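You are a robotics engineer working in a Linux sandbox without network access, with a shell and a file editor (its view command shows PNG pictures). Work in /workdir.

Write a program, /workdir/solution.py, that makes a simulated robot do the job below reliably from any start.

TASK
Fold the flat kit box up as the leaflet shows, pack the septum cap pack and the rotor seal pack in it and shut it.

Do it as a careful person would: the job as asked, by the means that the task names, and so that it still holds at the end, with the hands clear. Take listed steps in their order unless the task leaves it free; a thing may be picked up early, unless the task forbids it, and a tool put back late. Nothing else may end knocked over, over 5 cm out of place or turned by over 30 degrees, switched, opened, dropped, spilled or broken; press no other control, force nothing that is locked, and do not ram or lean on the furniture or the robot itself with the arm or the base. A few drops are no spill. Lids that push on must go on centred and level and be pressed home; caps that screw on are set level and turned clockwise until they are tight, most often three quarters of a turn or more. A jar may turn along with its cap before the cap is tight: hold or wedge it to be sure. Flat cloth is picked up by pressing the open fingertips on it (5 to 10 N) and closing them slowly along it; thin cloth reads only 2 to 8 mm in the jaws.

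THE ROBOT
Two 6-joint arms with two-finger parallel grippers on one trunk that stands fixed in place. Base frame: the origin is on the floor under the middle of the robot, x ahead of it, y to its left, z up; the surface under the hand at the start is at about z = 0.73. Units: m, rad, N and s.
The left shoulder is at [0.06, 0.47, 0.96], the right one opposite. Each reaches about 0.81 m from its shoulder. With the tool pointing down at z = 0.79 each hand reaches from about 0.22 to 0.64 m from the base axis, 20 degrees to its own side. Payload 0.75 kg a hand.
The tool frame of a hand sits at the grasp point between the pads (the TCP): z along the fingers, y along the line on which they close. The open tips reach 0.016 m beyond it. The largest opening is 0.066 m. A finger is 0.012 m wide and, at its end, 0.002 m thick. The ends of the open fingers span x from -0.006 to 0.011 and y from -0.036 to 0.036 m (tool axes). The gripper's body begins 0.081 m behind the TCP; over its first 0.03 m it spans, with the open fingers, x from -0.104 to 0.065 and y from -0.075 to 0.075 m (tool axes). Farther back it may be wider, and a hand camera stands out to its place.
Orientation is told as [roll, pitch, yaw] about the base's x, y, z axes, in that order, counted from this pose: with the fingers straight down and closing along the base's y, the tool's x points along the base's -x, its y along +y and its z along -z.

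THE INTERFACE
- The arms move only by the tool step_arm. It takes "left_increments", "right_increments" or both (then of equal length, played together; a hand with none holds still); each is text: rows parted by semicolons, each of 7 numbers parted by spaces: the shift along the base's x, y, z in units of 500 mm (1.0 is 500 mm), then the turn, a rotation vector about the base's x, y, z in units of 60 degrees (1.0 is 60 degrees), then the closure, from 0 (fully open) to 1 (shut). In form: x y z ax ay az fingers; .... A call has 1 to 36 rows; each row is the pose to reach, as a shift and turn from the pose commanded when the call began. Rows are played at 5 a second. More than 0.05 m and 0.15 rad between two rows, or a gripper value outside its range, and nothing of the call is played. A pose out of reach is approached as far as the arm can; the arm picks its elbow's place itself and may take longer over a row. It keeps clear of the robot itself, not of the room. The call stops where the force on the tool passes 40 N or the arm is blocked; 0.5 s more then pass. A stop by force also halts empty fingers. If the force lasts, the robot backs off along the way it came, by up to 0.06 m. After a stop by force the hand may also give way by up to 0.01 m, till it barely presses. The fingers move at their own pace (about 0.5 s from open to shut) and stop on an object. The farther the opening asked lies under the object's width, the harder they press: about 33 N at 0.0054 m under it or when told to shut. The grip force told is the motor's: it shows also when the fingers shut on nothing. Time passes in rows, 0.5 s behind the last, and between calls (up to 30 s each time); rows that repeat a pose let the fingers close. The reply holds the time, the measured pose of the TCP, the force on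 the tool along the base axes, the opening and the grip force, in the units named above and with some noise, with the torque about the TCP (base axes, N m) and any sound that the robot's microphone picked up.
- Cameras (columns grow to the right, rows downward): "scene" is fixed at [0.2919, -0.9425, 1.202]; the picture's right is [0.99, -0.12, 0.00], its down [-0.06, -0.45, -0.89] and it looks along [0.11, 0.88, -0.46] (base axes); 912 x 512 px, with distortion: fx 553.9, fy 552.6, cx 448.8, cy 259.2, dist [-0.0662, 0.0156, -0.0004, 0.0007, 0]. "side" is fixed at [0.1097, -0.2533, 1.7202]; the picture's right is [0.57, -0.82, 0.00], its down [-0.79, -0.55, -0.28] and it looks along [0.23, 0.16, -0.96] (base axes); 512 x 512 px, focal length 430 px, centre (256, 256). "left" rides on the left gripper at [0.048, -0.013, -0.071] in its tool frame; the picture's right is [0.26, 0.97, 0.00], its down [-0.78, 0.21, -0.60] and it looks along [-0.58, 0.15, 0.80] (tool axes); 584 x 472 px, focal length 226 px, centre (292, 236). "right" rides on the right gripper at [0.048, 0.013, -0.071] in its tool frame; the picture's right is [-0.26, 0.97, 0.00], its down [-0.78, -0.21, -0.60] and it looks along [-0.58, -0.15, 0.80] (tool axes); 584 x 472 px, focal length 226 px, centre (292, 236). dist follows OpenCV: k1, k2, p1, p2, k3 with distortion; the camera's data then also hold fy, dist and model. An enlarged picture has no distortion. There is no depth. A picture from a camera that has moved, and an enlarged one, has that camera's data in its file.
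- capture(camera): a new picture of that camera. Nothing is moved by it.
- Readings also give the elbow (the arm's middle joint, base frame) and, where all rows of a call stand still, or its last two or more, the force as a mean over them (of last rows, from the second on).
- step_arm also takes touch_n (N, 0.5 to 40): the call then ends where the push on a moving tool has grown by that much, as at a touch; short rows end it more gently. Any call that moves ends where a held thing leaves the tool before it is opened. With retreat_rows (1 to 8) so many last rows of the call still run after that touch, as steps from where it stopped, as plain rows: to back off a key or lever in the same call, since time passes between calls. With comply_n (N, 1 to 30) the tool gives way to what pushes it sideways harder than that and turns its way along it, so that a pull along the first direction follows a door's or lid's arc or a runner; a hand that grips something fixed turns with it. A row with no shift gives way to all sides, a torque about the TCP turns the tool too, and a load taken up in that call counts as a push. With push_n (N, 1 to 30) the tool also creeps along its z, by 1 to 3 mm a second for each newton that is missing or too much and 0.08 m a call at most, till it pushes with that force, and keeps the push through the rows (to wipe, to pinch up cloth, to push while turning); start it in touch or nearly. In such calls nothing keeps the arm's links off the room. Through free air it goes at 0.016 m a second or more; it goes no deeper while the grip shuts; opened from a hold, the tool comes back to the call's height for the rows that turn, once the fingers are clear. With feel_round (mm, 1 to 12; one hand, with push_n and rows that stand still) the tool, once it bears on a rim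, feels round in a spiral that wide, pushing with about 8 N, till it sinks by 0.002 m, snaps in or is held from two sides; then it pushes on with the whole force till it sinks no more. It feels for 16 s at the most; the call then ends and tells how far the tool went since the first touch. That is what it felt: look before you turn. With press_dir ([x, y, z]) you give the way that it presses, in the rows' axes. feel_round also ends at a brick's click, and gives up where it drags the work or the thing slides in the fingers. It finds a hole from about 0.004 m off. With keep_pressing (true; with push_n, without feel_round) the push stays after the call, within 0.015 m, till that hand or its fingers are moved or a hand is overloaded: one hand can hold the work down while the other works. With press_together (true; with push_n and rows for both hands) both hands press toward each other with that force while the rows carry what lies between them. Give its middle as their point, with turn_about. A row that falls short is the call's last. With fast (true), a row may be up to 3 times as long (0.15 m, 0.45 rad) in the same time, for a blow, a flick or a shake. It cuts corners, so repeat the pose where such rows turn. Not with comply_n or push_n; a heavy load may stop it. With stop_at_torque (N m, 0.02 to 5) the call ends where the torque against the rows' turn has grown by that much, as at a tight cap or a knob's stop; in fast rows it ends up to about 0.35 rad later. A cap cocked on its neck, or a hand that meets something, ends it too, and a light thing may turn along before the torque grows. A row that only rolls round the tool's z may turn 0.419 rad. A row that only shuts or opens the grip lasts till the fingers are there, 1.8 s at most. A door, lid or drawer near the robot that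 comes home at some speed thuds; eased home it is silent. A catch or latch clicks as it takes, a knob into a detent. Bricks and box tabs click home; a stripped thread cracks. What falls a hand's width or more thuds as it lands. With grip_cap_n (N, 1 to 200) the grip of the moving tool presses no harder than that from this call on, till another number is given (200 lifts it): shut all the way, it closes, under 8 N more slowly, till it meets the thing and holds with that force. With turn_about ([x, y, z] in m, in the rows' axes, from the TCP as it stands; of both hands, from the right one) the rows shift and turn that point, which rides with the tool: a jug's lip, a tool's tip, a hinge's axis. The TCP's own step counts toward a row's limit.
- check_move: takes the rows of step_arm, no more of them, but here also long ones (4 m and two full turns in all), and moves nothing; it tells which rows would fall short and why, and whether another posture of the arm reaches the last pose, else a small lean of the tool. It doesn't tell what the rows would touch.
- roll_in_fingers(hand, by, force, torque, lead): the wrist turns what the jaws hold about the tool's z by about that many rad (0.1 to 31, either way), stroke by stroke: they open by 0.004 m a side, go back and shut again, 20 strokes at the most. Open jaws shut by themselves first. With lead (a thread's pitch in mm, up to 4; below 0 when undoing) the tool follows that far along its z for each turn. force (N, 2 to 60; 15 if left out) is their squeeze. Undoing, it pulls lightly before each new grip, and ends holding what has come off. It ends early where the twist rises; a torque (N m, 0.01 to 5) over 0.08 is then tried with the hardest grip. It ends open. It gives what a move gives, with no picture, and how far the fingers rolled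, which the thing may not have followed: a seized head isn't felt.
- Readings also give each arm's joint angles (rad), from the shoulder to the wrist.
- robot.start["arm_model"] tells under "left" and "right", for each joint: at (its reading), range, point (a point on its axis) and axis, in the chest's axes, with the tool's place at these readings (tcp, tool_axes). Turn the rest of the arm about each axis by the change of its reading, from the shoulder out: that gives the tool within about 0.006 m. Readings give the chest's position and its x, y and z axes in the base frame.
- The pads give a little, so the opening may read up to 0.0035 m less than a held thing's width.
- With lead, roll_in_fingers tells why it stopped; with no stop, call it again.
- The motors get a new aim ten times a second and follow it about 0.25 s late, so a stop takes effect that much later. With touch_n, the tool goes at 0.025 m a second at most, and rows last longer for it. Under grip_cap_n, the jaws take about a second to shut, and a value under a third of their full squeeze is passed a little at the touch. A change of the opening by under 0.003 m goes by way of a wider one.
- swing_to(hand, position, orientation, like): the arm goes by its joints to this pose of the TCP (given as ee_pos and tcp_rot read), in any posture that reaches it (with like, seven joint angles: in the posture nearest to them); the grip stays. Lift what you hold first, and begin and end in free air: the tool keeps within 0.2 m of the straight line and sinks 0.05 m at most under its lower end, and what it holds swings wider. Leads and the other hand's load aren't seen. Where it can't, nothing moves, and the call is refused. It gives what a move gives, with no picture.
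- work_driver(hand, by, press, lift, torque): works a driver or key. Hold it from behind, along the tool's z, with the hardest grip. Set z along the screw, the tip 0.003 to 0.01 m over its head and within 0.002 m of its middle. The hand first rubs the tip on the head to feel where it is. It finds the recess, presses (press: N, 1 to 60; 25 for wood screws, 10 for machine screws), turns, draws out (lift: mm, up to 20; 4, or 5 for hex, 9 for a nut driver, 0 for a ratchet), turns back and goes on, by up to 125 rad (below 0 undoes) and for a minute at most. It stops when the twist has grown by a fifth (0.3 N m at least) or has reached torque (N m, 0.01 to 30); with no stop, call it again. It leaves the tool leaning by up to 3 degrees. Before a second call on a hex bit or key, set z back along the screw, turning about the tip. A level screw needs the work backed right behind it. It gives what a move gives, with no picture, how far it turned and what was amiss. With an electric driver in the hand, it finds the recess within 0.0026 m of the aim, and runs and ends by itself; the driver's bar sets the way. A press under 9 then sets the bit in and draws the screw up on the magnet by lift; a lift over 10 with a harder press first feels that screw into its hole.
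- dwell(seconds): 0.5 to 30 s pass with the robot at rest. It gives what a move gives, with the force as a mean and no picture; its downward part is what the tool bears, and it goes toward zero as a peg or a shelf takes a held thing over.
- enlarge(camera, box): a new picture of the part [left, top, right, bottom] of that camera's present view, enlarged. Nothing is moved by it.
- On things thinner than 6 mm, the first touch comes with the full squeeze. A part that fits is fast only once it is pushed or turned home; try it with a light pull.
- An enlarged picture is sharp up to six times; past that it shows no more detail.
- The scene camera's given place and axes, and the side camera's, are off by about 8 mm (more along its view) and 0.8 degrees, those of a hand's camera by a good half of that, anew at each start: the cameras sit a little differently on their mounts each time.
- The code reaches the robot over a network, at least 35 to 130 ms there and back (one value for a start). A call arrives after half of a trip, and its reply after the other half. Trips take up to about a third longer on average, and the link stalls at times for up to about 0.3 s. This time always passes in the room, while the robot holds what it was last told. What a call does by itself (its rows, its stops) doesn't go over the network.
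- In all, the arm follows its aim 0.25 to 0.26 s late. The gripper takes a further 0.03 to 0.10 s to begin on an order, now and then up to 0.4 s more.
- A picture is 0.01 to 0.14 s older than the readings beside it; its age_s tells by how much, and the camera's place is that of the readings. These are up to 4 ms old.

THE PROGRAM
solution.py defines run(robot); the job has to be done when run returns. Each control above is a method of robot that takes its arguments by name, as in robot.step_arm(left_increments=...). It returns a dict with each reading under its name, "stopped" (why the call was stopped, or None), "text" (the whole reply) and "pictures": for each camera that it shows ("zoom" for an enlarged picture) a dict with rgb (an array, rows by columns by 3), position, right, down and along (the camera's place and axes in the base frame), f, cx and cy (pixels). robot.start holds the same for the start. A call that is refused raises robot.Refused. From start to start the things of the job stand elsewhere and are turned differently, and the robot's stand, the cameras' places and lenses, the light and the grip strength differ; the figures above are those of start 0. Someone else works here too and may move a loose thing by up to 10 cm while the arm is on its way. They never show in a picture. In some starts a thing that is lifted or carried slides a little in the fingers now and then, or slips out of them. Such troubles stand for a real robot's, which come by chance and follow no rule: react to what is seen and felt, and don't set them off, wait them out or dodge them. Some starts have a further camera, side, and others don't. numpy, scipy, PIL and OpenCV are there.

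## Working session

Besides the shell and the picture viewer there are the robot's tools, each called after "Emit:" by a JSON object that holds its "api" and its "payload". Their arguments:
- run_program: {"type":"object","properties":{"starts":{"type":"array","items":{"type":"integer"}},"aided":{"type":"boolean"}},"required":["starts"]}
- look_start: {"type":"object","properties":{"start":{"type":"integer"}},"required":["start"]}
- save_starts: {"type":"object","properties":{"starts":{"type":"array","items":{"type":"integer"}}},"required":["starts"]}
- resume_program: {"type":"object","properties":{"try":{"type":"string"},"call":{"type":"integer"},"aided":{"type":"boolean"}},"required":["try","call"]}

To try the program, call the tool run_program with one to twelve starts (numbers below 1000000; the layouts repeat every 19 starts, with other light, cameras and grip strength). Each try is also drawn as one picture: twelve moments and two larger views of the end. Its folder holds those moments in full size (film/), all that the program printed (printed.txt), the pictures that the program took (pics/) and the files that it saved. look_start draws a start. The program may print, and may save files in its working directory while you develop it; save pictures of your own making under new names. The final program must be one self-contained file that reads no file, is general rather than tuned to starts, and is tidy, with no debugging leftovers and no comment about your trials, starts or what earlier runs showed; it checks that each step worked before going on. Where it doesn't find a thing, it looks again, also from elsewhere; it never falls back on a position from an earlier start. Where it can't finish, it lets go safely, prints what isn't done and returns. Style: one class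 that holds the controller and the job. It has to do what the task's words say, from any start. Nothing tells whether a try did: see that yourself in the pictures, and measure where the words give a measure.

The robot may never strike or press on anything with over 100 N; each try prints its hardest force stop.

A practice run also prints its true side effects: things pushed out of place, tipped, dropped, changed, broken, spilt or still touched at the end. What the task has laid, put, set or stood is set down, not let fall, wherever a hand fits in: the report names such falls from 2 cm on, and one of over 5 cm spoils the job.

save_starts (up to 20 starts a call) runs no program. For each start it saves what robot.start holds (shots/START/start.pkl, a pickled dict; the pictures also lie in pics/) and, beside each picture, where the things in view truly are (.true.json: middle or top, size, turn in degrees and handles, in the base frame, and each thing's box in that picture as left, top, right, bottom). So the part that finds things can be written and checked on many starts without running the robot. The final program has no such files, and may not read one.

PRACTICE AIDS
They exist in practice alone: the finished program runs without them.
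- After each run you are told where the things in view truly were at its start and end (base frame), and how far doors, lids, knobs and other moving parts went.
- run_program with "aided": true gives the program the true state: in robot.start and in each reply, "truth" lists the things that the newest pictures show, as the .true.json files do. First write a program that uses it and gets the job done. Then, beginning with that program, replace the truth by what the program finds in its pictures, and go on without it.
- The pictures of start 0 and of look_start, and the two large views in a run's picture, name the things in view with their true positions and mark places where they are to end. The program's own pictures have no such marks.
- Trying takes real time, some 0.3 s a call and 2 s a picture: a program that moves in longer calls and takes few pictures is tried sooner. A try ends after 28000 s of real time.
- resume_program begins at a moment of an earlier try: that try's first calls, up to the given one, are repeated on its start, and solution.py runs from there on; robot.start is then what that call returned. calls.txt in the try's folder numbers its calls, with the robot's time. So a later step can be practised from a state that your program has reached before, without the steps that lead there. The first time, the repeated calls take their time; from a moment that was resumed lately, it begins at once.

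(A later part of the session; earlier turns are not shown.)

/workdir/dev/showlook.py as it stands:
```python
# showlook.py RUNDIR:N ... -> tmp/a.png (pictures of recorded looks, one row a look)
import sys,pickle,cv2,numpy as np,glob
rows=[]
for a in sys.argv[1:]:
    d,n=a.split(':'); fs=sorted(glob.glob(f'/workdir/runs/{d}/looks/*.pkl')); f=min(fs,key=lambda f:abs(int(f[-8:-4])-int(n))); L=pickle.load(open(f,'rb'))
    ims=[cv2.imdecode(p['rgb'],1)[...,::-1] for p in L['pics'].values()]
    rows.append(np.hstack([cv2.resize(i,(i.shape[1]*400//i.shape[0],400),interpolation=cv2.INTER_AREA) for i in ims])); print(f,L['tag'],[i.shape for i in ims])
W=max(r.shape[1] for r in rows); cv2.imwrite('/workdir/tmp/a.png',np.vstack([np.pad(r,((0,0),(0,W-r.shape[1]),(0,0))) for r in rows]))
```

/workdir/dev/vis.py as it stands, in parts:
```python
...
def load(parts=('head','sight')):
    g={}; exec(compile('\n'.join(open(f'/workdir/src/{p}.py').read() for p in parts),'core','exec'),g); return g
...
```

View /workdir/tmp/a.png

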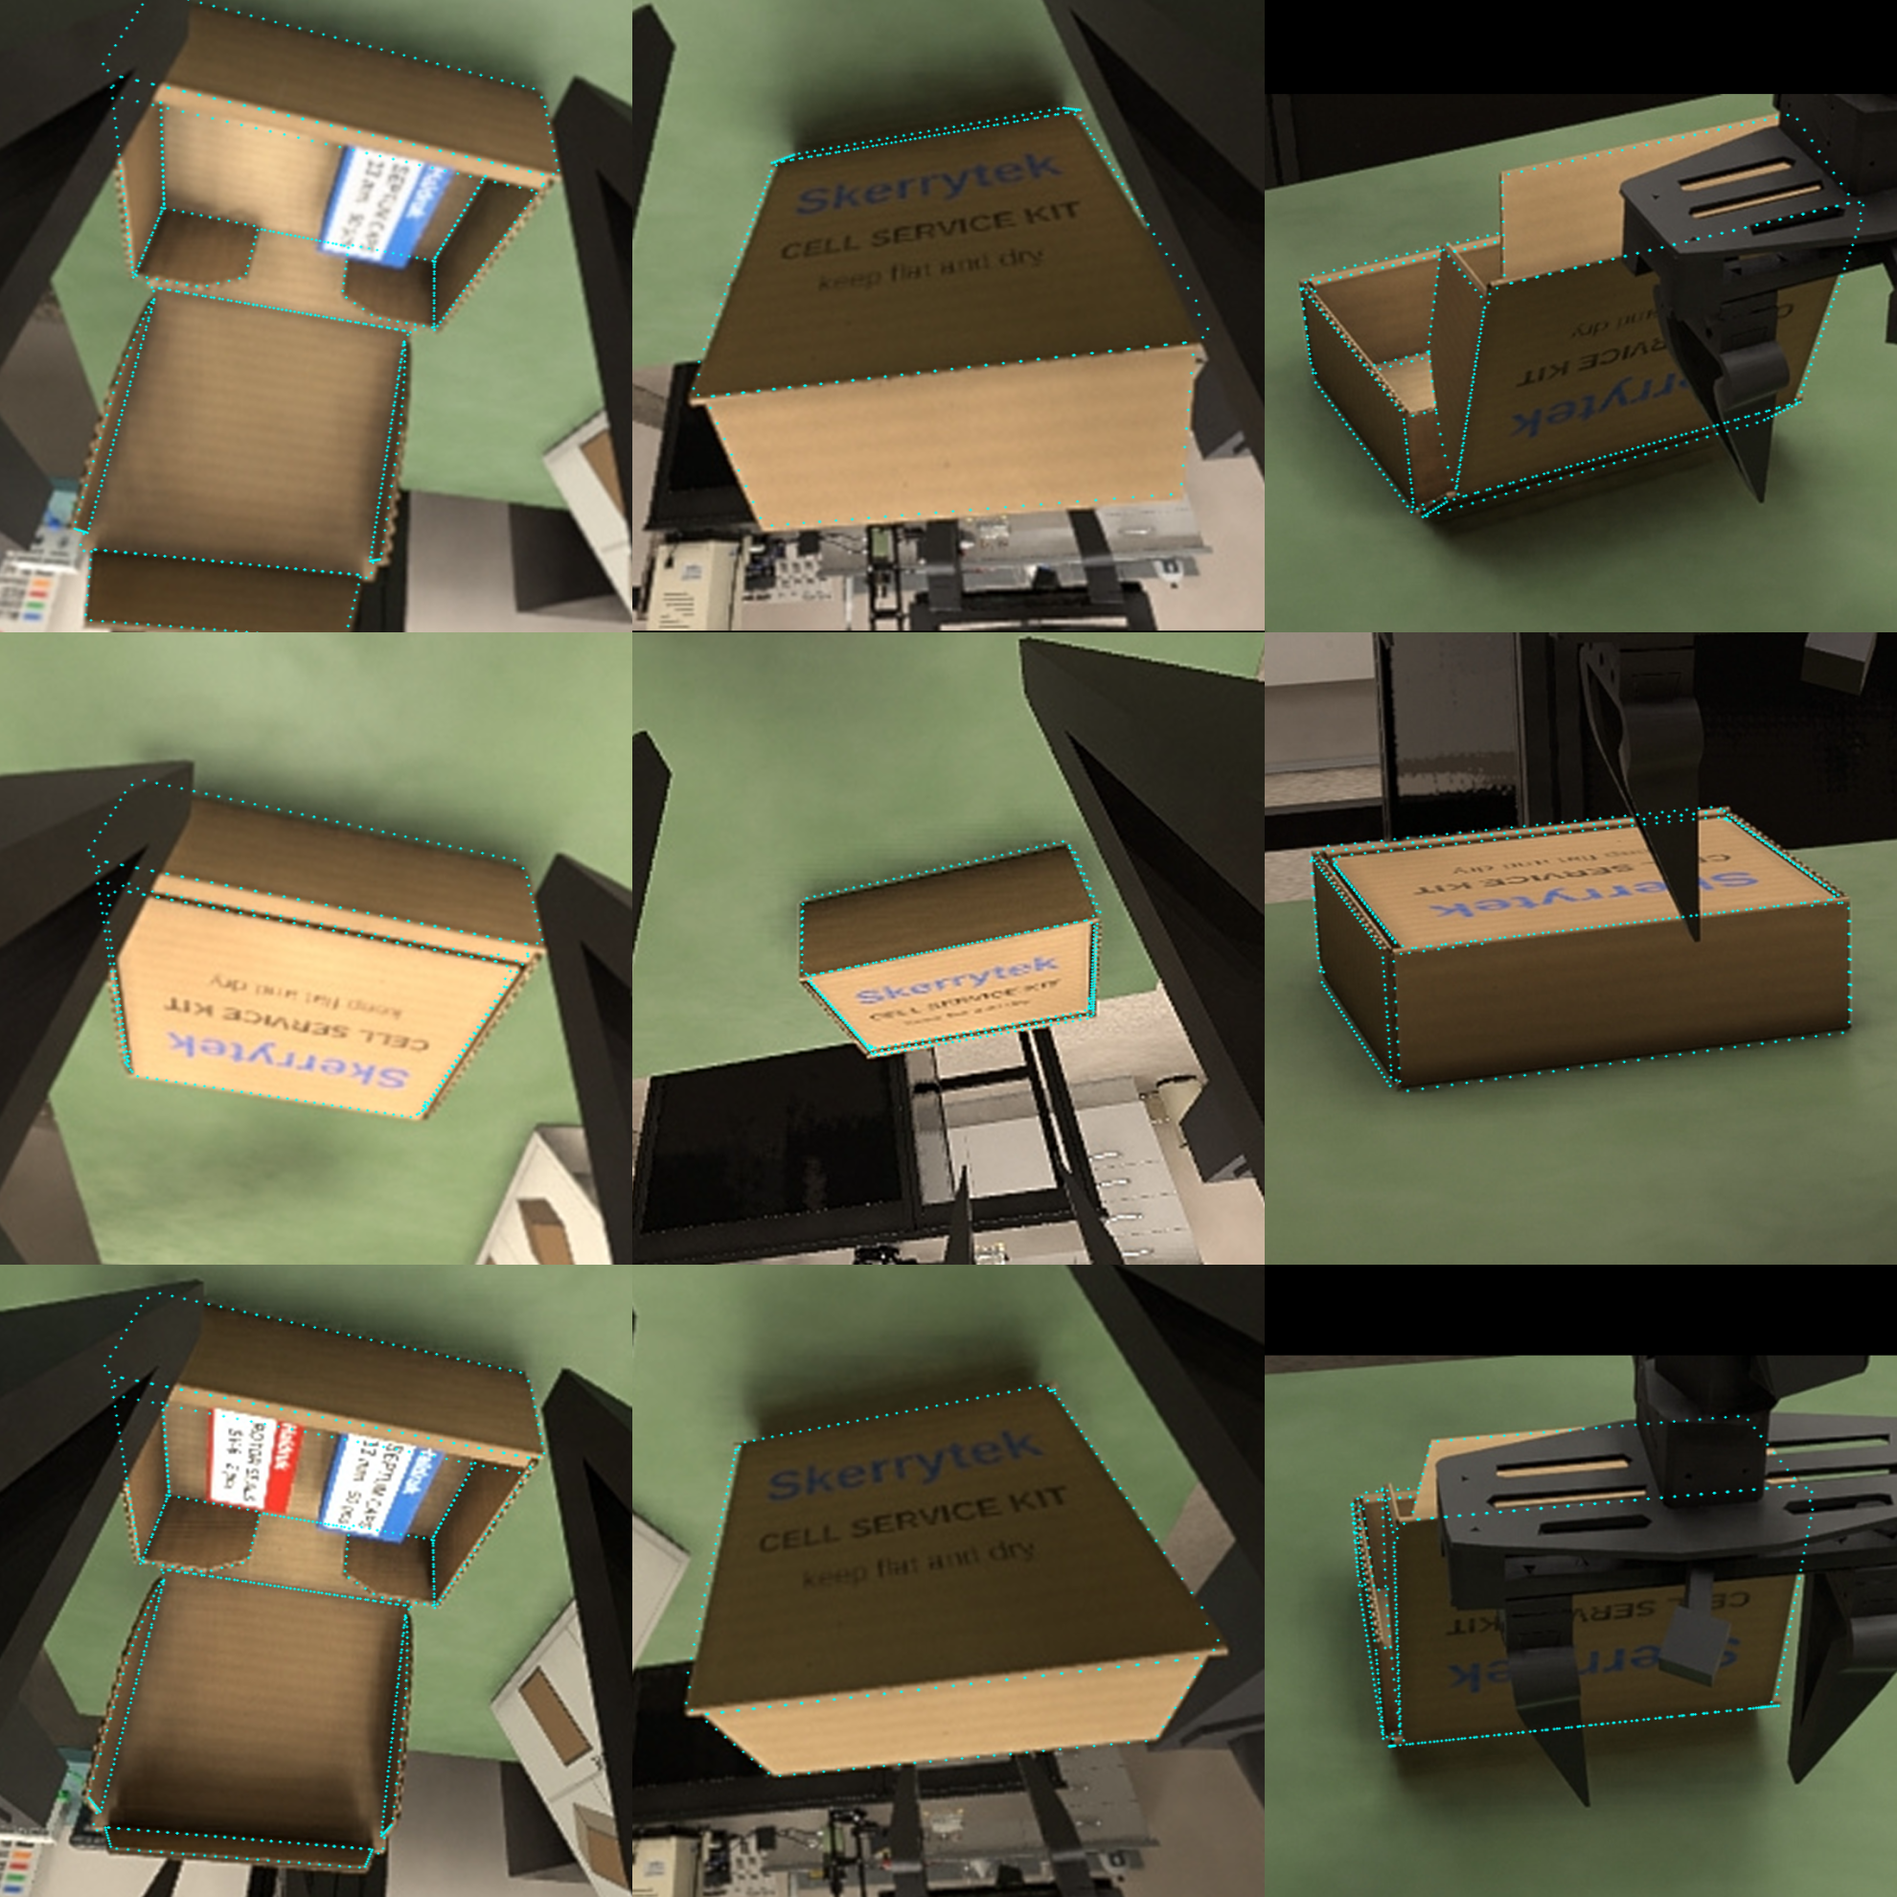

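```bash
cd /workdir && grep -A22 "^# 452" runs/060_start3/trace.txt | cut -c1-170; python - <<'E'
import pickle,glob
for f in sorted(glob.glob('/workdir/runs/060_start3/looks/*.pkl'))[-10:-3]:
    L=pickle.load(open(f,'rb')); t=L['T'].get('septum cap pack'); print(L['n'],t and (t['centre'],t['yaw'],t['tilt']),L['packs']['rotor seal pack'])
E
python dev/showlook.py 060_start3:452 060_start3:462
```

```text
# 452 t=812 raise the back wall: top=90 back=34 lid=26 ns=89 [393.  49.   0.]
454 carry/travel l at[81 128 12] e[3 2 13] dR[0.4 -0.9 1.5] F25 w65.2/66.0 g0 box[-1 0 -1] lid=26
455 pack/carry l at[81 128  6] e[2 -1 -4] dR[-0.6 0.1 -1.1] F12 w0.0/0.0 g9 box[-1 0 -1] 
456 pack/carry l at[81 128 66] e[1 -2 -8] dR[-0.4 0.8 -1. ] F6 w65.9/66.0 g0 box[-1 0 -1] 
458 l at[ 1 155 116] e[1 -2 -9] dR[-0.1 0.2 -0.4] F13 w65.9/66.0 g0 r at[ -1 -295 116] e[0 -3 0] dR[-0.6 0.1 0.1] F6 w65.8/66.0 g0 box[-1 0 -1] 
# 462 t=840 pack the septum cap pack:  [392.  49.   0.]
464 carry/travel l at[143 158 12] e[0 0 -9] dR[-0.1 0.3 -0.4] F17 w65.6/66.0 g0 box[0 0 -1] 
465 pack/carry l at[143 158  6] e[2 1 -3] dR[-0.3 -0.1 -0.3] F25 w23.0/0.0 g15 box[0 0 -1] 
466 pack/carry l at[143 158 66] e[1 1 -1] dR[-0.3 0.2 -0.6] F7 w66.0/66.0 g0 box[0 0 -1] 
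468 l at[ 1 155 116] e[-1 0 -2] dR[0.  0.2 -0.4] F14 w66.0/66.0 g0 r at[ -1 -295 116] e[-4 -5 -3] dR[-1.  0.6 -0.2] F8 w65.8/66.0 g0 box[0 0 -1] 
# 472 t=865 pack the septum cap pack:  [392.  49.   0.]
474 carry/travel l at[145 160 12] e[0 0 -1] dR[-0.3 0.1 -0.8] F4 w66.0/66.0 g0 box[0 0 -1] 
475 pack/carry l at[145 160  6] e[1 0 -3] dR[-0. -0.1 0.4] F21 w23.1/0.0 g12 box[0 0 -1] 
476 pack/carry l at[145 160 66] e[1 0 0] dR[-0.1 -0.1 0.4] F6 w66.0/66.0 g0 box[0 0 -1] 
478 l at[ 1 155 116] e[-2 0 -2] dR[0.3 0.6 0.2] F14 w66.0/66.0 g0 r at[ -1 -295 116] e[-3 -4 -1] dR[-0.8 0.3 -0.2] F4 w65.8/66.0 g0 box[0 0 -1] 
# 482 t=889 pack the septum cap pack:  [392.  49.   0.]
484 carry/travel l at[146 160 12] e[-2 -1 0] dR[-0.1 0.1 -0. ] F7 w66.0/66.0 g0 box[0 0 -1] 
485 pack/carry l at[146 160  6] e[2 0 -3] dR[-0. -0.3 0.3] F20 w22.8/0.0 g16 box[0 0 -1] 
486 pack/carry l at[146 160 66] e[1 1 2] dR[0.2 -0.1 0.3] F7 w66.0/66.0 g0 box[0 0 -1] 
488 l at[ 1 155 116] e[2 -1 -3] dR[0.3 0.4 -0.2] F13 w66.0/66.0 g0 r at[ -1 -295 116] e[-3 -4 0] dR[-0.7 0.1 -0.2] F2 w65.8/66.0 g0 box[0 0 -1] 
# 492 t=914 pack the septum cap pack:  [392.  49.   0.]
494 carry/travel l at[147 161 12] e[2 0 1] dR[-0.2 -0.4 0.1] F6 w66.0/66.0 g0 box[0 0 -1] 
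495 pack/carry l at[147 161  6] e[1 0 -4] dR[0.2 -0.1 0.4] F23 w23.2/0.0 g16 box[0 0 -1] 
431 ([0.474, 0.178, 0.742], 90.0, 0) [609. 120. -55.]
442 ([0.474, 0.178, 0.742], 90.0, 0) [609. 120. -55.]
452 ([0.474, 0.178, 0.742], 90.0, 0) [609. 120. -55.]
462 ([0.534, 0.208, 0.754], 116.0, 90) [609. 120. -55.]
472 ([0.536, 0.21, 0.754], 115.0, 90) [609. 120. -55.]
482 ([0.537, 0.21, 0.754], 116.0, 90) [609. 120. -55.]
492 ([0.538, 0.211, 0.754], 117.0, 90) [609. 120. -55.]
/workdir/runs/060_start3/looks/0452.pkl raise the back wall [(472, 584, 3), (472, 584, 3), (514, 912, 3)]
/workdir/runs/060_start3/looks/0462.pkl pack the septum cap pack [(472, 584, 3), (472, 584, 3), (514, 912, 3)]
```

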